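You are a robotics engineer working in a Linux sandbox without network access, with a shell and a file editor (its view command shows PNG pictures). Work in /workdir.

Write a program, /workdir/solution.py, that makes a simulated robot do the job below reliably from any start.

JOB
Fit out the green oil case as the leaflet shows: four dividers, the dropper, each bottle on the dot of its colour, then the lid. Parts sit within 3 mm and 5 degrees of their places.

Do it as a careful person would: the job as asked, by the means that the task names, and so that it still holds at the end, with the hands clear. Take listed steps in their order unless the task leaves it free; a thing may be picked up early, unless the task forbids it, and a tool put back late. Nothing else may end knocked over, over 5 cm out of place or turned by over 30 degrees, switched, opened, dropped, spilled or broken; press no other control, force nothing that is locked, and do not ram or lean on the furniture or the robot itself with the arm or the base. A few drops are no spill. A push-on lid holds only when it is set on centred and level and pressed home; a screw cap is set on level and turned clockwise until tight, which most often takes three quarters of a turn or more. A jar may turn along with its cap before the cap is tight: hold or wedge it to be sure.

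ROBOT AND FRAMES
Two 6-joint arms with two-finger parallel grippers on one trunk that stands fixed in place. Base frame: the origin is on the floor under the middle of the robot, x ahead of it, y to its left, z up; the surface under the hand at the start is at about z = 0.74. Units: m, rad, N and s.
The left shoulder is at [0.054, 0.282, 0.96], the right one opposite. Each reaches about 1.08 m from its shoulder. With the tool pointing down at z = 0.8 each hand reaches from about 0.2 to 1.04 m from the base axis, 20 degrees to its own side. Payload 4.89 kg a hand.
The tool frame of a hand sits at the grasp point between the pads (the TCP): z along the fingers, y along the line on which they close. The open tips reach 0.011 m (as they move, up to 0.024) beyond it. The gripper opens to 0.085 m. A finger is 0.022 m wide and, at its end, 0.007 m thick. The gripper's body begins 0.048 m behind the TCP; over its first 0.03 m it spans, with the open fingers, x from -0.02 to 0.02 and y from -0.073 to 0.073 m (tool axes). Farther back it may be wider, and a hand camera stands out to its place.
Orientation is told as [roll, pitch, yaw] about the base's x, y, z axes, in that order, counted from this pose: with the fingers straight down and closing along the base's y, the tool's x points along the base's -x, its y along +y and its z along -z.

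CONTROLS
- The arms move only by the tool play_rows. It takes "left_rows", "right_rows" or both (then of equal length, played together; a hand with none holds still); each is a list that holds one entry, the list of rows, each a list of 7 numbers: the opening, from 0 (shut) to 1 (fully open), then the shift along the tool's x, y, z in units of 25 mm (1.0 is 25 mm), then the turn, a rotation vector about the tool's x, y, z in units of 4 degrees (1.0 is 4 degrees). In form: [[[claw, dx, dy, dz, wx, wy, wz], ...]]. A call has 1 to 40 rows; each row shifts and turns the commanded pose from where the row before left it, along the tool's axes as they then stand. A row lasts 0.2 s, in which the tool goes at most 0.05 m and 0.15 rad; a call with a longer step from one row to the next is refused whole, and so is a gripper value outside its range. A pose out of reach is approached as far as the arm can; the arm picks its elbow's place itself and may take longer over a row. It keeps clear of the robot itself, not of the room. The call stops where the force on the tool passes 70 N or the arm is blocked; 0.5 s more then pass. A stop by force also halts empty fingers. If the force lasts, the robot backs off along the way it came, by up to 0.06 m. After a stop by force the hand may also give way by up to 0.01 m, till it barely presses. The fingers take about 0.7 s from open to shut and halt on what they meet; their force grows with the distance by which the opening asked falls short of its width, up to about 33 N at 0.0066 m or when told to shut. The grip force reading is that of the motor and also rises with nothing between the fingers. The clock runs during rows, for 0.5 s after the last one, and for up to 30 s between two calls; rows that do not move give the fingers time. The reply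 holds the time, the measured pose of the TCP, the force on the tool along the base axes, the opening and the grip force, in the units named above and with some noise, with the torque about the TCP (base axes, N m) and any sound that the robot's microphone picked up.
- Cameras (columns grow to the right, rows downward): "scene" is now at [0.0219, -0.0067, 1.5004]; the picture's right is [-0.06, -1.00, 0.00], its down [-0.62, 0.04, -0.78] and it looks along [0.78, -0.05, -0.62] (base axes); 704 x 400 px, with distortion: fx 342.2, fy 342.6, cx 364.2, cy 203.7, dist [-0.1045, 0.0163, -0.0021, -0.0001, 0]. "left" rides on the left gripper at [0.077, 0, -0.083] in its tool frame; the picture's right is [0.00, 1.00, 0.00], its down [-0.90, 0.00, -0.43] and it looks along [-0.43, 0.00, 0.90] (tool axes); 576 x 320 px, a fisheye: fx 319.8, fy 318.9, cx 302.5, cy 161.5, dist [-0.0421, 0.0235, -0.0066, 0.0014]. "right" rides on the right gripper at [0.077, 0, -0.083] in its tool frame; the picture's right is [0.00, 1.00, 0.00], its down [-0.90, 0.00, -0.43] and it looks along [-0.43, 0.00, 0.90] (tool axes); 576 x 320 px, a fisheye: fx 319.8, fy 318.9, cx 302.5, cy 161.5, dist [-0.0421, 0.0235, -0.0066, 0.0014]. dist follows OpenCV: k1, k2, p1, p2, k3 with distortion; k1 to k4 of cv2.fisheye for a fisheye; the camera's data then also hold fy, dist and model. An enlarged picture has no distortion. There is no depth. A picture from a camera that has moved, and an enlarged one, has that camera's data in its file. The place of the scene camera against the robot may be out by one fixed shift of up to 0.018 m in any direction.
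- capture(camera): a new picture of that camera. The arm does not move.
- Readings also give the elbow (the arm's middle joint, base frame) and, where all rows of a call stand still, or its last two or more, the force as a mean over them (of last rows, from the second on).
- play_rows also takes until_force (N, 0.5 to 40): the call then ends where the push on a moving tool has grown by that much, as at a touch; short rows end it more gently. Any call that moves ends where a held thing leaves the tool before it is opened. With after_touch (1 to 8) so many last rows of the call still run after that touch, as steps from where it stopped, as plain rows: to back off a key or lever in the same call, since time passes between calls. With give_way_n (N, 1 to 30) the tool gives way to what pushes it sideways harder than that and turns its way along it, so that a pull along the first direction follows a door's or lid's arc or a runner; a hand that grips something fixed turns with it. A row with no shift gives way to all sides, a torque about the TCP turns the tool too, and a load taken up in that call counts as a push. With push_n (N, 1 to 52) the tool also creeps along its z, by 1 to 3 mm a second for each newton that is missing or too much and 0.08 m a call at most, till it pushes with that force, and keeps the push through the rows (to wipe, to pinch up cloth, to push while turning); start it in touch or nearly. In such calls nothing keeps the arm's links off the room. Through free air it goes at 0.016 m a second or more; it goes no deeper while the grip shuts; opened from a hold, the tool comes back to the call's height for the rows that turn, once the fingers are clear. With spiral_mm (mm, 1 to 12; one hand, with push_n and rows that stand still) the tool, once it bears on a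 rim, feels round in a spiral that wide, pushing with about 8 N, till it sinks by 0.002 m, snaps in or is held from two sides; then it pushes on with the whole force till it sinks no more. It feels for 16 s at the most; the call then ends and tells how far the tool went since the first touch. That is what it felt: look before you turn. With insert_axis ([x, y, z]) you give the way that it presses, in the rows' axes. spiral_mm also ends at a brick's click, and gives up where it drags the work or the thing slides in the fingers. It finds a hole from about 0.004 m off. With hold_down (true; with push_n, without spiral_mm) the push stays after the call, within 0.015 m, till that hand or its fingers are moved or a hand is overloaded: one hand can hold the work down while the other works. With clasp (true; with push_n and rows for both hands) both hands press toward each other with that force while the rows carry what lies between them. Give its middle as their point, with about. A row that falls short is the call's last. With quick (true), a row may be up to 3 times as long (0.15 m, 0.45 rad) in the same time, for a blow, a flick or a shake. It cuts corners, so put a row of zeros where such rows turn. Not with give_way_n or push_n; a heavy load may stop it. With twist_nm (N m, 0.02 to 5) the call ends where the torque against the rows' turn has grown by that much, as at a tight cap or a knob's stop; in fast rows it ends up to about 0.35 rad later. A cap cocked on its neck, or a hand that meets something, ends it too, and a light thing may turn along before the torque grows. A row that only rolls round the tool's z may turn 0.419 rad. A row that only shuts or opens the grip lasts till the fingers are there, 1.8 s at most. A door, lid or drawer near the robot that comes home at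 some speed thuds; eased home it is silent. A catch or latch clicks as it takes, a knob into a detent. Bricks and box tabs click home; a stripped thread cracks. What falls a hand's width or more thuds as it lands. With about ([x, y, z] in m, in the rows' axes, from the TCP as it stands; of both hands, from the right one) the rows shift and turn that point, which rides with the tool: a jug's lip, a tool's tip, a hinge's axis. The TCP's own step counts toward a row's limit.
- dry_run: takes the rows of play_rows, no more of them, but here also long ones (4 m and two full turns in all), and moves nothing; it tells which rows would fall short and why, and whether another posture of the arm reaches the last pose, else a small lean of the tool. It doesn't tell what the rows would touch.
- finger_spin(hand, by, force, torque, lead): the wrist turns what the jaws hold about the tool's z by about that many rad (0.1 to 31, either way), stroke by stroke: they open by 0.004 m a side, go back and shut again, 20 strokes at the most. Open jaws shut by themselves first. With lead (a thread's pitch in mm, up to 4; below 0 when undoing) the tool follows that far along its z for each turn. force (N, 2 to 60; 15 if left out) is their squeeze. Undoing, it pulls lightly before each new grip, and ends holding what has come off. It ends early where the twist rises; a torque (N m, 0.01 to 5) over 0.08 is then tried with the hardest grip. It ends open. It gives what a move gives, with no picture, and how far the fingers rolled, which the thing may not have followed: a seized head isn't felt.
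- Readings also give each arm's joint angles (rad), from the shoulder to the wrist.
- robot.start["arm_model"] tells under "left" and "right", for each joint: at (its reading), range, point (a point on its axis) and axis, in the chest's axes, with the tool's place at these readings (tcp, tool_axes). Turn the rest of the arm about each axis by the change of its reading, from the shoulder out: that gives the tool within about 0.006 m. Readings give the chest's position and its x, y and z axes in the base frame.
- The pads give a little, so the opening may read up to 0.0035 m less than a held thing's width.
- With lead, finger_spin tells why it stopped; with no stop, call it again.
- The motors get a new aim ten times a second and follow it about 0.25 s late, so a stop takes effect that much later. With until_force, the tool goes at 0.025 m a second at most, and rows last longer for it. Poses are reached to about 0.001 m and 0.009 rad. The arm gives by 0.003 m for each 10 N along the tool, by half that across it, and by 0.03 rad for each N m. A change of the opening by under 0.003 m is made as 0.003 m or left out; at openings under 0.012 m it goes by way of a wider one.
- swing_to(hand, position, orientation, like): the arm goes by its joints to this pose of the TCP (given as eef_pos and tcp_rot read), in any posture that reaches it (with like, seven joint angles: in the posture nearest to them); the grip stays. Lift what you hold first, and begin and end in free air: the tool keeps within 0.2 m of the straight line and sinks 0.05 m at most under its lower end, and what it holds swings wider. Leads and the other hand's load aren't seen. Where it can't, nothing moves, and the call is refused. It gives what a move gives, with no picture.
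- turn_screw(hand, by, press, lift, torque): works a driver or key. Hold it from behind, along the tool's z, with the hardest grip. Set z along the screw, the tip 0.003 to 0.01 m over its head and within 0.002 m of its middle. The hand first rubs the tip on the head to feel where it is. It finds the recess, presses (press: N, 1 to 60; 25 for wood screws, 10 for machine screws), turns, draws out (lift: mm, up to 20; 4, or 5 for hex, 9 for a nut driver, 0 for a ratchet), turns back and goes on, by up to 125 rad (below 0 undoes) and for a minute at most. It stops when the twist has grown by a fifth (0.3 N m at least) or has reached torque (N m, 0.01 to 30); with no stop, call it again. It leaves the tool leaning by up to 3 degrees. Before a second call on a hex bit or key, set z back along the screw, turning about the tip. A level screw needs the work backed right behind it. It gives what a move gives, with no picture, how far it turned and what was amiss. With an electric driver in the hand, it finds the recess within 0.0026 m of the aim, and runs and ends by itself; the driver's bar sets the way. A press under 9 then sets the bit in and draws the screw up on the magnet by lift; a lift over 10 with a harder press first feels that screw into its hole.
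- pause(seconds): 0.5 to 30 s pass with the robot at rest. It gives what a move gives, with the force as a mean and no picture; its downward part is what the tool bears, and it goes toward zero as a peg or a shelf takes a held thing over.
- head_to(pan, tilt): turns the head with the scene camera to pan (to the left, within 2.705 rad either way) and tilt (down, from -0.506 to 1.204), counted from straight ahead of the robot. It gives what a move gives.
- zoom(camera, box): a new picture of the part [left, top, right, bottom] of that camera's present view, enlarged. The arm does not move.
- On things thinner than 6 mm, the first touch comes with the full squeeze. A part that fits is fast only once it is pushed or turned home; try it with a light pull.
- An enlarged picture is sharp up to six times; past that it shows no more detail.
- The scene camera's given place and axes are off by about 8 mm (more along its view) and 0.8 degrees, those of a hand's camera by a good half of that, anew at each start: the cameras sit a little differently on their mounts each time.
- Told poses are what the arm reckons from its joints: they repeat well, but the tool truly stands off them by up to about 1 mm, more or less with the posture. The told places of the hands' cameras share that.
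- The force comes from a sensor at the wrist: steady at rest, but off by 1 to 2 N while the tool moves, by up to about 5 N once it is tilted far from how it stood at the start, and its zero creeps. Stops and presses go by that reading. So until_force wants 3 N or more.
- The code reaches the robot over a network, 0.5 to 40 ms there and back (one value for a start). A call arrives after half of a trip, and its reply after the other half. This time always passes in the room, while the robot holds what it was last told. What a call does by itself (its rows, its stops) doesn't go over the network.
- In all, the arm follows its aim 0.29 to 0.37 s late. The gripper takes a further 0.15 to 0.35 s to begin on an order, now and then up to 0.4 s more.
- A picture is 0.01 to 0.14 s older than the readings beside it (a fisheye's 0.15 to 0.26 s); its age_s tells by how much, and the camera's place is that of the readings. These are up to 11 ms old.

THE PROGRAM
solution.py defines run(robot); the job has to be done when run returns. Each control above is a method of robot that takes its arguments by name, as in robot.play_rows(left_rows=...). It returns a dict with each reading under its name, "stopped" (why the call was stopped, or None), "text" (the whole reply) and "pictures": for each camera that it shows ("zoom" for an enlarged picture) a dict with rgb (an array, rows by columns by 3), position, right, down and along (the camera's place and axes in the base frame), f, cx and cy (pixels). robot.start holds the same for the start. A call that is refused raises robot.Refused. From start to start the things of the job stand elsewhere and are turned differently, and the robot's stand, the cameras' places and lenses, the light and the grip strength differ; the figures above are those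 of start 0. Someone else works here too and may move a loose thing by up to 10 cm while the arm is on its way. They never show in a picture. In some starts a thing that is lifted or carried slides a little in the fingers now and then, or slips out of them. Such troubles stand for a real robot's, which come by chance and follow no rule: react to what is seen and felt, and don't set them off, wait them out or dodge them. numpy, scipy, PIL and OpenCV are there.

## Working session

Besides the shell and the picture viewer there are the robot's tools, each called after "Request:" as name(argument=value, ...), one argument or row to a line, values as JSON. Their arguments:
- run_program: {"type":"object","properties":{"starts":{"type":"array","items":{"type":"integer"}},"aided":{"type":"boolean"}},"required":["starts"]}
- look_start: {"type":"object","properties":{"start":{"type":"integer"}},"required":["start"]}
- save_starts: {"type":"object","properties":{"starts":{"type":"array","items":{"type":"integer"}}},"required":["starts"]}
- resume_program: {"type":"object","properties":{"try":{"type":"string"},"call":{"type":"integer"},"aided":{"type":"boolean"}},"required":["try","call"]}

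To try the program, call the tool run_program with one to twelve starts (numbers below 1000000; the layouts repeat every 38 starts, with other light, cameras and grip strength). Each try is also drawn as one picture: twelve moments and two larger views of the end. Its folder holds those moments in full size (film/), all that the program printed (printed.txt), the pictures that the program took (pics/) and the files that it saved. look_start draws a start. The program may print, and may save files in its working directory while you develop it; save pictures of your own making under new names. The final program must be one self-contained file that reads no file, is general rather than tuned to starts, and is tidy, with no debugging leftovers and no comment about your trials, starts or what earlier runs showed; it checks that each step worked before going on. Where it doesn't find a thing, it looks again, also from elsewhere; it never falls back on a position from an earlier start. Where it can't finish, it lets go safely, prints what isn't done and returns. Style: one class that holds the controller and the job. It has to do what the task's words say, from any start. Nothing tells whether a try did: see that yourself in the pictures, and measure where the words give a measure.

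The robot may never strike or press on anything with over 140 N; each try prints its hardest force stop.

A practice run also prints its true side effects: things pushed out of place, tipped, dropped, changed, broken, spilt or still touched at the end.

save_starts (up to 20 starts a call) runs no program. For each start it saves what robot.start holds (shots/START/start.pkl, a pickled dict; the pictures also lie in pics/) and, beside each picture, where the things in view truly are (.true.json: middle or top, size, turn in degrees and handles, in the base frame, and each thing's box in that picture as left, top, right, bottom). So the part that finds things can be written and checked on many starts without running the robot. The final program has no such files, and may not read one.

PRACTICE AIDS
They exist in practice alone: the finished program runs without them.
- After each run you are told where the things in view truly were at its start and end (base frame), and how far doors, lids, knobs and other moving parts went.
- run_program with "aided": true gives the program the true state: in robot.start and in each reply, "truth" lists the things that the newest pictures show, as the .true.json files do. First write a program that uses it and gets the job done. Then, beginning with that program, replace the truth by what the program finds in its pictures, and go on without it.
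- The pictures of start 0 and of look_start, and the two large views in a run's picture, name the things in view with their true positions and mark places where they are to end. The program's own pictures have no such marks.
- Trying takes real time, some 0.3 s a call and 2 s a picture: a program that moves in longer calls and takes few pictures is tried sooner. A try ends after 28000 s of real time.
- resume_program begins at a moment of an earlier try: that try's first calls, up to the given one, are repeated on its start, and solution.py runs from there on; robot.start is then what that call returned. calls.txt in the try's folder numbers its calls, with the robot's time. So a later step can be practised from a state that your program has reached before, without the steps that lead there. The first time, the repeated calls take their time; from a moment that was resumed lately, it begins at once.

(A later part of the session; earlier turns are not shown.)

```bash
cd /workdir/dev/src; cat a_geo.py b_models.py
```

```text
"""Fits out the oil case: four dividers, the dropper, nine bottles, the lid."""
from functools import lru_cache
from itertools import product
from types import SimpleNamespace

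import cv2
import numpy as np
from numpy.linalg import inv, norm
from scipy.ndimage import gaussian_filter, gaussian_filter1d
from scipy.optimize import least_squares
from scipy.spatial import ConvexHull
from scipy.spatial.transform import Rotation

MM, DEG = 0.001, np.pi / 180
X, Y, Z = np.eye(3)
DOWN = np.diag([-1.0, 1.0, -1.0])
TABLE = 0.74


# ---------------------------------------------------------------- frames

def turn(vector):
    """The rotation matrix of a rotation vector, or of a stack of them."""
    x, y, z = np.moveaxis(np.asarray(vector, float), -1, 0)
    cross = np.stack([0 * x, -z, y, z, 0 * x, -x, -y, x, 0 * x], -1).reshape(*x.shape, 3, 3)
    size = norm(vector, axis=-1)[..., None, None] / np.pi
    return np.eye(3) + np.sinc(size) * cross + np.sinc(size / 2) ** 2 / 2 * cross @ cross


def rotvec(T):
    return Rotation.from_matrix(T[..., :3, :3]).as_rotvec()


def unit(v):
    return v / (norm(v, axis=-1, keepdims=True) + 1e-12)


def frame(p=(0, 0, 0), R=np.eye(3)):
    """One pose, or a stack of poses, as 4 x 4 matrices."""
    p = np.asarray(p, float)
    T = np.zeros(np.broadcast_shapes(p.shape[:-1], R.shape[:-2]) + (4, 4))
    T[..., :3, :3], T[..., :3, 3], T[..., 3, 3] = R, p, 1
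    return T


def carry(T, points):
    points = np.asarray(points, float)
    if T.ndim == 2:
        return points @ T[:3, :3].T + T[:3, 3]
    return points @ T[..., :3, :3].swapaxes(-1, -2) + T[..., None, :3, 3]


def nudged(T, step):
    """T shifted by step[:3] and turned about its own origin by step[3:], in base axes."""
    return frame(T[..., :3, 3] + step[..., :3], turn(step[..., 3:]) @ T[..., :3, :3])


def raised(T, height):
    return frame(T[..., :3, 3] + height * Z, T[..., :3, :3])


def levelled(T):
    """T set flat on the table."""
    return frame((T[0, 3], T[1, 3], TABLE), turn(Z * np.arctan2(T[1, 0], T[0, 0])))


def angle(a, b):
    return np.arccos(np.clip(np.sum(unit(a) * unit(b), -1), -1, 1))


# ---------------------------------------------------------------- shapes, given in mm

def box(xs, ys, zs):
    return np.array(list(product(xs, ys, zs)), float)


def drum(*rings, at=(0, 0), sides=24):
    """Corners of a body of revolution about z from its rings (height, radius)."""
    a = np.arange(sides) * 2 * np.pi / sides
    return np.vstack([np.c_[at[0] + r * np.cos(a), at[1] + r * np.sin(a), np.full(sides, z)] for z, r in rings])


def ring(centre, radius):
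    return centre + radius * drum((0, 1), sides=8)


def solid(corners):
    """A convex solid: its corners, hull and bounding planes, in metres."""
    corners = corners * MM
    hull = ConvexHull(corners)
    _, first = np.unique(hull.equations.round(5) + 0.0, axis=0, return_index=True)
    middle = (corners.min(0) + corners.max(0)) / 2
    return SimpleNamespace(corners=corners, hull=hull, planes=hull.equations[first], middle=middle,
                           radius=norm(corners - middle, axis=1).max())


def pierce(body, origins, ways, grow):
    """Where rays enter and leave a solid, in lengths of their ways."""
    gap = body.planes[:, :3] @ origins.T + body.planes[:, 3:] - grow
    rate = body.planes[:, :3] @ ways.T
    rate = np.where(abs(rate) < 1e-9, 1e-9, rate)
    t = -gap / rate
    return np.where(rate < 0, t, -np.inf).max(0), np.where(rate > 0, t, np.inf).min(0)


def inside(solids, points, grow=0.0):
    return np.any([(points @ s.planes[:, :3].T + s.planes[:, 3]).max(1) < grow for s in solids], 0)


def skin(body, spacing, rng):
    """Points spread evenly over a solid's surface, with their normals."""
    a, b, c = body.corners[body.hull.simplices].transpose(1, 0, 2)
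    area = np.cumsum(norm(np.cross(b - a, c - a), axis=1) / 2)
    k = np.searchsorted(area, np.arange(0.5, area[-1] / spacing ** 2) * spacing ** 2)
    u, v = np.sqrt(rng.random((len(k), 1))), rng.random((len(k), 1))
    return a[k] * (1 - u) + b[k] * u * (1 - v) + c[k] * u * v, body.hull.equations[k, :3]


def creases(body, spacing):
    """Points along a solid's edges: place, direction and the normals of the two faces."""
    hull = body.hull
    for i, j in product(range(len(hull.simplices)), range(3)):
        normals = hull.equations[[i, hull.neighbors[i, j]], :3]
        if i < hull.neighbors[i, j] and normals[0] @ normals[1] < 0.9999:
            a, b = body.corners[np.delete(hull.simplices[i], j)]
            count = max(1, round(norm(b - a) / spacing))
            for k in range(count):
                yield a + (b - a) * (k + 0.5) / count, unit(b - a), *normals


def shape(parts, grain, is_round=False):
    """A model made of (material, corners) parts, with probes on its surface and edges.

    Parts without a material take up room but are not looked for in pictures.
    """
    rng = np.random.default_rng(0)
    solids = [solid(corners) for _, corners in parts]
    probes, edges = [], []
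    for (material, _), body in zip(parts, solids):
        if material is None:
            continue
        points, normals = skin(body, 1.5 * grain * MM, rng)
        if len(points):
            bare = ~inside(solids, points + normals * 0.5 * MM)
            probes += [(p, n, MATERIALS.index(material)) for p, n in zip(points[bare], normals[bare])]
        lines = np.array(list(creases(body, grain * MM)))
        place, _, first, second = lines.transpose(1, 0, 2)
        alike = [other for (kind, _), other in zip(parts, solids) if kind == material]
        buried = inside(solids, place + unit(first + second) * 0.3 * MM)
        for a, b in ((first, second), (second, first)):
            buried |= inside(alike, place + a * 0.3 * MM - unit(b - a * np.sum(a * b, 1, keepdims=True)) * 0.15 * MM)
        edges += list(lines[~buried])
    points, normals, materials = map(np.array, zip(*[probes[k] for k in rng.permutation(len(probes))]))
    edges = rng.permutation(edges)
    return SimpleNamespace(solids=solids, corners=np.vstack([s.corners for s in solids]), edges=edges,
                           sharp=np.sum(edges[:, 2] * edges[:, 3], 1) < 0.6, points=points, normals=normals,
                           materials=materials, parts=parts, round=is_round)


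# ---------------------------------------------------------------- the things of the job

# Colours of the materials, relative to the bare table top.
PALETTE = {
    "teal": (0.25, 0.75, 0.78), "blue": (0.33, 0.58, 1.03), "purple": (0.62, 0.45, 0.86),
    "orange": (1.12, 0.64, 0.27), "yellow": (1.12, 0.99, 0.28), "green": (0.38, 0.78, 0.38),
    "white": (1.15, 1.15, 1.15), "pink": (1.05, 0.68, 0.84), "red": (1.02, 0.29, 0.28),
    "label": (1.05, 1.04, 1.04), "glass": (0.3, 0.2, 0.17), "rubber": (0.2, 0.2, 0.21), "tube": (1.0, 1.01, 1.03),
    "wood": (0.9, 0.76, 0.54), "pale": (0.78, 0.62, 0.42), "dark": (0.36, 0.26, 0.2), "shell": (0.6, 0.76, 0.6),
    "mat": (0.63, 0.71, 0.79), "paper": (1.0, 1.0, 0.97), "print": (0.36, 0.5, 0.35),
}
MATERIALS = list(PALETTE)

# The dots in the case, in the leaflet's order. The case's frame lies on the table under the
# middle dot, with x toward the dropper's channel.
DOTS = {colour: (36 - 36 * (k % 3), 40 - 40 * (k // 3)) for k, colour in enumerate(MATERIALS[:9])}


def case_parts():
    wood = [box((-59.5, 83.5), (-65.5, 65.5), (0, 6))]
    wood += [box(xs, (-64, 64), (0, 39)) for xs in ((-59.5, -52.6), (52.5, 59.4), (79.5, 83.5))]
    shell = [box(xs, (-70.5, 70.5), (0, 29)) for xs in ((-64.5, -59.5), (83.5, 88.5))]
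    for side in (1, -1):
        for xs, inner in (((-59.5, 59.4), 58.5), ((59.4, 83.5), 61.5)):
            wood.append(np.vstack([box(xs, (inner * side, 65.5 * side), (0, 37.5)),
                                   box(xs, (inner * side, 63.7 * side), (39,))]))
        wood.append(box((59.6, 79.3), (24 * side, 51.5 * side), (6, 47.4)))
        shell.append(box((-64.5, 88.5), (65.5 * side, 70.5 * side), (0, 29)))
    return ([("wood", corners) for corners in wood] + [("shell", corners) for corners in shell]
            + [(colour, drum((6, 11.5), (6.4, 11.5), at=at)) for colour, at in DOTS.items()])


def divider_parts(material):
    """A comb with chamfered corners: pale ones have their notches up, dark ones down."""
    end, notch, up = (55, 18, 1) if material == "pale" else (61, 20, -1)

    def plate(left, right, height):
        outline = ((left, 0), (right, 0), (left, height - 1.6 * np.sign(height)), (right, height - 1.6 * np.sign(height)),
                   (left + 1.6, height), (right - 1.6, height))
        return material, np.array([(x, y, z) for x, z in outline for y in (-1.5, 1.5)])
    teeth = ((-end, -notch - 2), (-notch + 2, notch - 2), (notch + 2, end))
    return [plate(-end, end, -15 * up)] + [plate(left, right, 15 * up) for left, right in teeth]


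def bottle_parts(colour):
    return [("glass", drum((-29.5, 10.8), (-25.4, 12.7))), ("label", drum((-25.4, 12.7), (-9.3, 12.7))),
            (colour, drum((-9.3, 12.7), (-0.1, 12.7))), ("glass", drum((-0.1, 12.7), (2.5, 12.7), (5.5, 11.2), (12.5, 6.8))),
            (colour, drum((12.5, 9.8), (28.4, 9.8), (29.5, 8.7)))]


def dropper_parts():
    """The dropper along z, bulb up."""
    return [("rubber", drum((14, 6.3), (42, 6.3), (44.5, 4.9), (46, 2))), ("white", drum((2, 8), (14, 8))),
            ("tube", drum((2, 3.3), (-38, 3.3), (-46, 1.5)))]


def lid_parts():
    return [("shell", box((-76.5, 76.5), (-70.5, 70.5), (0, 45))), ("wood", drum((45, 8), (50, 7))),
            ("wood", drum((50, 7), (55, 11), (63, 11), (65, 9)))]


def tray_parts():
    """The mat on which the bottles are laid out."""
    bars = [box((x - 20, x + 20), (-80, 80), (8, 16)) for x in (-80, 0, 80)]
    saddles = [box((24 * side, 51 * side), (-133, -113), (8, 22)) for side in (1, -1)]
    return [("mat", corners) for corners in [box((-130, 130), (-143, 95), (0, 8))] + bars + saddles]


# Where the dividers stand in their rack, and where the dropper lies if it is in its saddles on the tray.
SLOTS = [frame((x * MM, 0, 23 * MM), turn(Z * 90 * DEG)) for x in (-120, -93, -66, -39)]
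SADDLES = [frame((0, -123 * MM, 22 * MM), turn(Y * side * 90 * DEG)) for side in (1, -1)]


def rack_parts(filled=False):
    """The mat with the clips that hold the dividers."""
    clips = [box((x - 5.5, x + 5.5), (y - 7, y + 7), (8, 16)) for x in (-120, -93, -66, -39) for y in (-37, 37)]
    parts = [("mat", corners) for corners in [box((-128.5, 128.5), (-120, 120), (0, 8))] + clips]
    for slot, wood in zip(SLOTS * filled, ("pale", "pale", "dark", "dark")):
        parts += [(wood, carry(slot, corners * MM) / MM) for _, corners in divider_parts(wood)]
    return parts


def leaflet_parts():
    """The leaflet that leans back on its stand; it is known by its lowest row of drawings."""
    def sheet(outline, front=0):
        return np.array([(x, y, z) for y, z in outline for x in (front, 3)]) @ turn(Y * 30 * DEG).T + 5 * Z
    return [("paper", sheet(product((-210, 210), (0, 94)))), (None, sheet(product((-210, 210), (94, 300)))),
            ("print", sheet(product((-63, -137.7), (10, 78.7)), -0.3)),
            ("print", sheet([(120, 87), (63.7, 71.3), (63.7, 52.7), (82.7, 11), (139, 28), (139, 46.3)], -0.3)),
            (None, box((3, 150), (-210, 210), (0, 4)))]


def gripper_parts(width):
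    """Fingers, linkage, body, camera and wrist in the tool's frame, at an opening in metres."""
    half, end = width / 2 / MM, fingertip(width) / MM
    parts = [box((-37.5, 37.5), (-42.5, 42.5), (-64, -150)), drum((-150, 46), (-300, 58), sides=12),
             np.vstack([box((37, 86), (-24, 24), (-82, -125)), box((37, 100), (-24, 24), (-100, -125))])]
    for side in (1, -1):
        def level(reach, y0, y1, z):
            return box((-reach, reach), (side * y0, side * y1), (z,))
        parts += [np.vstack([level(11, half, half + 7, end), level(11, half, half + 7, end - 37.5)]),
                  np.vstack([level(7.5, half + 5, half + 11, end - 6), level(7.5, half + 5, half + 13, end - 10),
                             level(14, half + 2, half + 32, end - 48)]),
                  np.vstack([level(19.5, half + 1, half + 16, end - 38), level(19.5, half + 1, half + 32, end - 52),
                             level(19.5, 8, 63 + half / 5, -66), level(19.5, 8, 63 + half / 5, -95)])]
    return parts


def fingertip(width):
    """How far the tips reach beyond the TCP: the fingers swing on links as they close."""
    return np.sqrt(0.0575 ** 2 - (width / 2 - 0.0057) ** 2) - 0.033
```

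```bash
cd /workdir/dev/src; cat c_vision.py
```

```text
# ---------------------------------------------------------------- pictures

BINS = (36, 36, 22)
CELLS = int(np.prod(BINS))


def colour_bins(rgb):
    """Sorts colours, given relative to the table's, into cells of hue, saturation and brightness."""
    r, g, b = np.moveaxis(rgb, -1, 0)
    level = np.maximum(r + g + b, 0) / 3 + 0.06
    axes = (np.arcsinh((r - g) / level / 0.25) / 0.16 + 18, np.arcsinh(((r + g) / 2 - b) / level / 0.25) / 0.16 + 18,
            np.log(level) / 0.15 + 17)
    return np.ravel_multi_index([a.astype(int) for a in axes], BINS, mode="clip")


def colour_density(bins):
    counts = np.bincount(bins.ravel(), minlength=CELLS).reshape(BINS) / bins.size
    return gaussian_filter(counts, 0.7).ravel()


def material_densities():
    """How each material may look under other shade, colour cast, gloss and grain."""
    rng, count, out = np.random.default_rng(0), 60000, []
    for colour in PALETTE.values():
        colour = np.array(colour)
        rgb = colour.mean() + (colour - colour.mean()) * rng.lognormal(0, 0.14, (count, 1))
        rgb = np.maximum(rgb, 0) * rng.lognormal(0, 0.25, (count, 1)) * rng.lognormal(0, 0.03, (count, 3))
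        rgb = np.sqrt(rgb ** 2 + 0.006 * rng.lognormal(0, 1.6, (count, 1))) + rng.normal(0, 0.008, (count, 3))
        out.append(colour_density(colour_bins(rgb)))
    return np.array(out, np.float32)


def table_colour(rgb, cast):
    """The colour of the bare table in a picture: its commonest bright, nearly neutral one."""
    pixels = cv2.resize(rgb, (96, 96), interpolation=cv2.INTER_AREA).reshape(-1, 3) + 1.0
    level = pixels.mean(1)
    bright = np.percentile(level, 85)
    tint = pixels / level[:, None]
    for width in (0.05, 0.035, 0.03):
        weight = np.exp(-0.5 * (norm(tint - cast, axis=1) / width) ** 2) * (level > 0.7 * bright)
        cast = (weight @ tint + 100 * cast) / (weight.sum() + 100)
    return cast * (weight @ level + 100 * bright) / (weight.sum() + 100)


def likely_cells(densities):
    """For each material, the colour cells that hold nearly all of its looks."""
    ranked = -np.sort(-densities, axis=1)
    return densities >= ranked[np.arange(len(ranked)), np.sum(np.cumsum(ranked, 1) < 0.985, 1), None]


def read_colours(view, densities, likely):
    """Gives the view, for each material and colour cell, the log odds for it against the rest.

    A second run of cells stands for pixels that other things explain, a last one for hidden pixels.
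    """
    soft = cv2.GaussianBlur(view.image, (0, 0), 0.8)
    view.soft, view.bins = soft.reshape(-1, 3).T.copy(), colour_bins(soft).astype(np.int32)
    rest = 0.6 * colour_density(view.bins) + 0.4 * densities.mean(0) + 1e-7
    odds = np.clip(np.log(0.15 + 0.85 * densities / rest), np.where(likely, 0, -2), 2.5)
    view.odds = np.c_[odds, np.minimum(odds, -0.5), np.zeros(len(odds))].astype(np.float32)


def silhouette(view, corners, margin):
    """The pixels that a convex body covers, with a margin."""
    mask = np.zeros(view.image.shape[:2], np.uint8)
    depth = carry(inv(view.pose), corners)[:, 2]
    if depth.max() > 0.02:
        hull = cv2.convexHull(np.clip(project(view, corners)[0], -4000, 4000).round().astype(np.int32))
        cv2.fillConvexPoly(mask, hull, 1)
        cv2.polylines(mask, [hull], True, 1, min(99, int(1 + 2 * margin * view.f / depth.max())))
    return mask > 0


def unexplained(model, view, things):
    """The view's colour cells, less the pixels that the robot or other things account for."""
    bins, own = view.bins.copy(), view.odds[np.unique(model.materials)].max(0)
    for solids, pose, _ in view.blockers:
        for body in solids if solids is not model.solids else ():
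            bins[silhouette(view, carry(pose, body.corners), 3 * MM)] = 2 * CELLS
    for thing in things:
        if in_picture(view, project(view, carry(thing.pose, thing.model.corners))[0], -20).any():
            for (material, _), body in zip(thing.model.parts, thing.model.solids):
                spot = silhouette(view, carry(thing.pose, body.corners), 1.5 * MM) & (bins < CELLS)
                if material is not None:
                    needed = np.maximum(own[bins[spot]] - 0.3, 0) if material == "mat" else 0
                    bins[spot] += CELLS * (view.odds[MATERIALS.index(material), bins[spot]] >= needed).astype(np.int32)
                elif body.corners[:, 2].min() > 0.05:
                    bins[spot] = 2 * CELLS
    return bins


def in_work_area(poses):
    return (poses[..., 0, 3] > 0.44) & (poses[..., 0, 3] < 1.2) & (abs(poses[..., 1, 3]) < 0.575)


def rough_score(model, poses, views, cells, gap, count):
    """For each pose, how well the views bear it out: by the colours on the model's skin, and by
    the contrast between the two sides of its outline, taken `gap` away from it."""
    place, _, first, second = model.edges[:count].transpose(1, 0, 2)
    outward = unit(first + second) * gap
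    probes = np.vstack([model.points[:count], place - outward, place + outward]).T.astype(np.float32)
    normals = np.vstack([model.normals[:count], first, second]).T.astype(np.float32)
    score, seen = np.zeros((2, len(poses)))
    for view, bins in zip(views, cells):
        middle, depth = project(view, poses[:, :3, 3])
        near = np.flatnonzero(in_picture(view, middle, -abs(probes).max() * view.f / np.maximum(depth[:, None], 0.1)))
        local = (inv(view.pose) @ poses[near]).astype(np.float32)
        x, y, z = (local[:, :3, :3] @ probes + local[:, :3, 3:]).transpose(1, 0, 2)
        eye = -unit(np.einsum("nij,ni->nj", local[:, :3, :3], local[:, :3, 3]))
        facing, first, second = np.split(eye @ normals, 3, 1)
        zoom, (height, width) = np.float32(view.f) / np.maximum(z, 0.01), bins.shape
        u, v = ((k * zoom + np.float32(middle + 0.5)).astype(np.int32) for k, middle in zip((x, y), view.centre))
        pixels = np.where((u >= 0) & (u < width) & (v >= 0) & (v < height), v * width + u, 0)
        cell = np.where(pixels > 0, bins.take(pixels), 2 * CELLS)
        colour = np.maximum(facing, 0) * view.odds[model.materials[:count], cell[:, :count]]
        outline = first * second < 0.06
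        inner, outer = np.split(view.soft.take(pixels[:, count:], 1), 2, 2)
        step = np.sum((inner - outer) ** 2, 0)
        step = step / (step + 0.15 ** 2) * (cell[:, count:2 * count] < CELLS) - 0.25
        step *= outline & (cell[:, count:2 * count] < 2 * CELLS) & (cell[:, 2 * count:] < 2 * CELLS)
        score[near] += colour.mean(1) + step.sum(1) / (outline.sum(1) + 3)
        seen[near] += np.mean(cell[:, :count] < 2 * CELLS, 1)
    return score / (seen + 1)


def seeds(model, tilt, swing, bases, views, cells, rng, count):
    """Resting poses that put some point of the model on a pixel of that point's colour."""
    out = []
    materials = np.unique(model.materials)
    for material in materials:
        weights = [np.maximum(view.odds[material][bins[::3, ::3]] - 0.3, 0).ravel() ** 2 / view.f ** 2
                   for view, bins in zip(views, cells)]
        total = sum(w.sum() for w in weights) + 1e-12
        for view, bins, weight in zip(views, cells, weights):
            n = int(count / len(materials) * weight.sum() / total)
            if n == 0:
                continue
            v, u = np.unravel_index(np.searchsorted(np.cumsum(weight, dtype=float), rng.random(n) * weight.sum(dtype=float)),
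                                    bins[::3, ::3].shape)
            ways = np.c_[(np.c_[u, v] * 3 - view.centre) / view.f, np.ones(n)] @ view.pose[:3, :3].T
            R = turn(Z * rng.uniform(-swing, swing, (n, 1)) * DEG) @ turn(X * tilt * DEG)
            anchor = np.einsum("nij,nj->ni", R, rng.choice(model.points[model.materials == material], n))
            height = TABLE + rng.choice(bases, n) * MM - (R[:, 2] @ model.corners.T).min(1) + anchor[:, 2]
            out.append(frame(view.pose[:3, 3] + ways * ((height - view.pose[2, 3]) / ways[:, 2])[:, None] - anchor, R))
    poses = np.concatenate(out) if out else np.zeros((0, 4, 4))
    return poses[in_work_area(poses)]


def climb(model, poses, freedom, views, cells, rng, keep=24):
    """Lets the likeliest poses wander toward better scores; returns distinct ones, best first."""
    size = np.ptp(model.corners, axis=0).max()
    marks = np.vstack([np.eye(3) * size / 2, np.zeros(3)])[2 * model.round:]
    score = rough_score(model, poses, views, cells, 2 * MM + 0.04 * size, 100)
    for scale in (1, 0.7, 0.5, 0.3, 0.2, 0.1, 0):
        order = np.argsort(-score)[:400]
        places, chosen = carry(poses[order], marks), []
        while len(order) and len(chosen) < keep:
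            chosen.append(order[0])
            far = norm(places - places[0], axis=2).max(1) > 0.15 * size
            order, places = order[far], places[far]
        poses, score = poses[chosen], score[chosen]
        if scale:
            steps = rng.normal(0, 1, (len(poses), 30, 6)) * rng.random((len(poses), 30, 1)) * freedom * scale
            steps[:, 0] = 0
            poses = nudged(np.repeat(poses, 30, 0), steps.reshape(-1, 6))
            score = rough_score(model, poses, views, cells, 1.5 * MM + 0.04 * size * scale, 200)
            keep = max(6, keep - 4)
    return poses, score


def told_pose(picture):
    axes = np.array([picture["right"], picture["down"], picture["along"]]).T
    return frame(picture["position"], Rotation.from_matrix(axes).as_matrix())


def project(view, points):
    """Pixels and depths of base-frame points."""
    local = carry(inv(view.pose), points)
    depth = np.maximum(local[..., 2], 0.01)
    return view.f * local[..., :2] / depth[..., None] + view.centre, depth


def in_picture(view, pixels, border=3):
    return np.all((pixels >= border) & (pixels < np.array(view.image.shape[1::-1]) - 1 - border), -1)


def hidden(model, pose, points, view, blockers):
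    """Which points on a model are hidden by itself or by (solids, pose, growth) blockers."""
    out, eye = ~in_picture(view, project(view, points)[0]), view.pose[:3, 3]
    others = [blocker for blocker in view.blockers + blockers if blocker[0] is not model.solids]
    for solids, pose, grow in [(model.solids, pose, -0.15 * MM)] + others:
        if out.all():
            break
        back = inv(pose)
        start = carry(back, points)
        way = carry(back, eye) - start
        length, lead = np.sum(way * way, 1), np.sum(start * way, 1)
        middles, radii = np.array([body.middle for body in solids]), np.array([[body.radius + abs(grow)] for body in solids])
        ahead = middles @ way.T - lead
        t = np.clip(ahead / length, 0, 1)
        apart = np.sum(middles ** 2, 1)[:, None] - 2 * middles @ start.T + np.sum(start ** 2, 1) - t * (2 * ahead - t * length)
        for body, near in zip(solids, (apart < radii ** 2) & ~out):
            if near.any():
                enter, leave = pierce(body, start[near], way[near], grow)
                out[near] |= np.maximum(enter, 0) < np.minimum(leave, 1)
    return out


def agreement(model, pose, views, blockers, likely):
    """The share of the model's visible skin that shows its colours, few-probed materials counting up."""
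    seen, hits = np.zeros((2, len(MATERIALS)))
    for view in views:
        points = carry(pose, model.points[:600])
        facing = np.sum(model.normals[:600] @ pose[:3, :3].T * unit(view.pose[:3, 3] - points), 1) > 0.25
        facing[facing] = ~hidden(model, pose, points[facing], view, blockers)
        u, v = project(view, points[facing])[0].round().astype(int).T
        materials = model.materials[:600][facing]
        np.add.at(seen, materials, 1)
        np.add.at(hits, materials, likely[materials, view.bins[v, u]])
    weight = np.sqrt(seen)
    return np.exp(weight @ np.log((hits + 1) / (seen + 1)) / (weight.sum() + 1e-9))


def edge_marks(model, pose, view, blockers, reach):
    """The model's visible edge points, each with the nearest steps in colour across it."""
    eye = carry(inv(pose), view.pose[:3, 3])
    facing = np.sum(model.edges[:, 2:] * (eye - model.edges[:, :1]), 2) > 0
    edges = model.edges[np.where(model.sharp, facing.any(1), facing[:, 0] ^ facing[:, 1])]
    edges = edges[~hidden(model, pose, carry(pose, edges[:, 0]), view, blockers)]
    points = carry(pose, edges[:, 0])
    pixels, depth = project(view, points)
    along = project(view, carry(pose, edges[:, 0] + edges[:, 1] * MM))[0] - pixels
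    keep = norm(along, axis=1) > 0.2 * MM * view.f / depth
    if keep.sum() < 4:
        return None
    points, pixels, depth, along = points[keep], pixels[keep], depth[keep], unit(along[keep])
    across = along[:, ::-1] * (-1, 1)
    size = depth / view.f
    blur = max(0.22 * MM, 0.8 * np.median(size))
    step = 0.7 * blur
    offsets = np.arange(-np.ceil(reach / step) - 2, np.ceil(reach / step) + 3) * step
    line = pixels[:, None] + across[:, None] * (offsets / size[:, None])[..., None]
    profile = sum(cv2.remap(view.image, (line + along[:, None] * k * (blur / size)[:, None, None]).astype(np.float32),
                            None, cv2.INTER_LINEAR, borderMode=cv2.BORDER_REPLICATE) for k in (-3, -1.5, 0, 1.5, 3)) / 5
    change = norm(gaussian_filter1d(profile, blur / step, axis=1, order=1, mode="nearest"), axis=2)
    change *= 2.5 * np.hypot(blur, 1.5 * size[:, None]) / step
    before, here, after = change[:, :-2], change[:, 1:-1], change[:, 2:]
    peak = np.where((here >= before) & (here > after), here, 0)
    place = offsets[1:-1] + step * 0.5 * (before - after) / np.minimum(before - 2 * here + after, -1e-9)
    best = np.argsort(-peak * np.exp(-(offsets[1:-1] / reach) ** 2), axis=1)[:, :5]
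    peak = np.take_along_axis(peak, best, 1)
    slope = np.sum(across * (pixels - view.centre), 1) / view.f
    way = np.c_[across, -slope] @ view.pose[:3, :3].T
    return SimpleNamespace(local=edges[keep, 0], pixels=pixels, across=across, size=size,
                           rows=np.c_[way, np.cross(points - pose[:3, 3], way)],
                           place=np.where(peak > 0, np.take_along_axis(place, best, 1), 0),
                           strength=peak ** 2 / (peak ** 2 + 0.12 ** 2) * (peak / (peak.max(1, keepdims=True) + 1e-9)) ** 0.3)


def matched(place, strength, offsets, width):
    """For predicted edge offsets: where the picture has the edges, and how surely."""
    weight = strength * np.exp(-0.5 * ((place - offsets[:, None]) / width[:, None]) ** 2)
    return np.sum(weight ** 2 * place, 1) / (np.sum(weight ** 2, 1) + 1e-12), weight.max(1)


def belief(shift, tilt, R=np.eye(3)):
    """The information matrix of a pose known to these mm and degrees along the axes R."""
    axes = np.kron(np.eye(2), R[:3, :3])
    return axes @ np.diag(np.r_[np.ones(3) * shift * MM, np.ones(3) * tilt * DEG] ** -2.0) @ axes.T


def view_slack(view, point):
    """The covariance of the step by which one view may misplace a thing at a point."""
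    ray = point - view.pose[:3, 3]
    slack = inv(belief(0.2 + 0.6 * norm(ray), 0.25))
    slack[:3, :3] += np.outer(ray, ray) * 0.01 ** 2
    return slack


def fit_edges(model, guess, trust, views, blockers, reach=6 * MM):
    """Moves the model from a guess, held by `trust`, until its edges lie on those in the views."""
    rng = np.random.default_rng(0)
    pose, offsets = guess, np.zeros((len(views), 6))
    slacks = [view_slack(view, guess[:3, 3]) for view in views]
    for span in (reach, reach / 2, 2 * MM):
        marks = [edge_marks(model, pose, view, blockers, span) for view in views]
        found = [(m, slack, offset) for m, slack, offset in zip(marks, slacks, offsets) if m is not None]
        if not found:
            return SimpleNamespace(pose=guess, support=0.0, count=0, marks=marks, info=trust)
        rows, place, strength = (np.concatenate([getattr(m, key) for m, _, _ in found]) for key in ("rows", "place", "strength"))
        moved = np.r_[pose[:3, 3] - guess[:3, 3], rotvec(pose @ inv(guess))]
        step = np.zeros(6)
        if span > 2 * MM:
            some = rng.permutation(len(rows))[:250]
            for scale in (span / 2, span / 3, span / 5):
                spread = inv(trust + rows.T @ rows / len(rows) * 3 / scale ** 2 + belief(reach / MM, 10))
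                steps = np.vstack([step, rng.multivariate_normal(step, spread, 500)]).astype(np.float32)
                miss = rows[some].astype(np.float32) @ steps.T - place[some].T[..., None].astype(np.float32)
                hits = (strength[some].T[..., None] / (1 + (miss * np.float32(3 / scale)) ** 2)).max(0).mean(0)
                step = steps[np.argmax(60 * hits - 0.5 * np.sum((steps + moved) @ trust * (steps + moved), 1))]
        for width in np.geomspace(span / 5, 0.3 * MM, 10):
            terms = []
            for m, slack, offset in found:
                noise = np.hypot(0.15 * MM, 0.3 * m.size)
                target, weight = matched(m.place, m.strength, m.rows @ (step + offset), np.hypot(width, noise))
                weighted = m.rows.T * weight / noise ** 2 * min(0.5, 40 / len(noise))
                soften = inv(np.eye(6) + weighted @ m.rows @ slack)
                terms.append((soften @ weighted @ m.rows, soften @ weighted @ target))
            info = trust + sum(stiffness for stiffness, _ in terms)
            step = np.linalg.solve(info, sum(pull for _, pull in terms) - trust @ moved)
            for (_, slack, offset), (stiffness, pull) in zip(found, terms):
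                offset[:] = slack @ (pull - stiffness @ step)
        pose = nudged(pose, step)
    for m, _, offset in found:
        m.target, m.weight = matched(m.place, m.strength, m.rows @ (step + offset), np.hypot(0.4 * MM, 0.6 * m.size))
    support = np.concatenate([m.weight for m, _, _ in found]).mean()
    return SimpleNamespace(pose=pose, support=support, count=len(rows), marks=marks, info=(info + info.T) / 2)


def camera_error(sightings, trust):
    """How a camera really sits on its mount, from (view, edge marks, pose) of things at rest.

    Returns the correction, in the axes of what carries the camera, and the step by which the
    poses, held by `trust`, are out.
    """
    origin = (inv(sightings[0][0].carrier) @ sightings[0][0].told)[:3, 3]

    def correction(x):
        return nudged(frame(origin), x[:6]) @ frame(-origin)

    def misses(x):
        out = [x[:3] / (8 * MM), x[3:6] / (0.7 * DEG), np.linalg.cholesky(trust).T @ x[6:]]
        for view, m, pose in sightings:
            moved = SimpleNamespace(pose=view.carrier @ correction(x) @ inv(view.carrier) @ view.told, f=view.f, centre=view.centre)
            off = np.sum((project(moved, carry(nudged(pose, x[6:]), m.local))[0] - m.pixels) * m.across, 1) * m.size - m.target
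            out.append(off / (0.2 * MM) * np.sqrt(m.weight * min(1, 40 / len(off)) / np.hypot(1, off / MM)))
        return np.concatenate(out)

    x = least_squares(misses, np.zeros(12), x_scale=MM).x
    return correction(x), x[6:]
```

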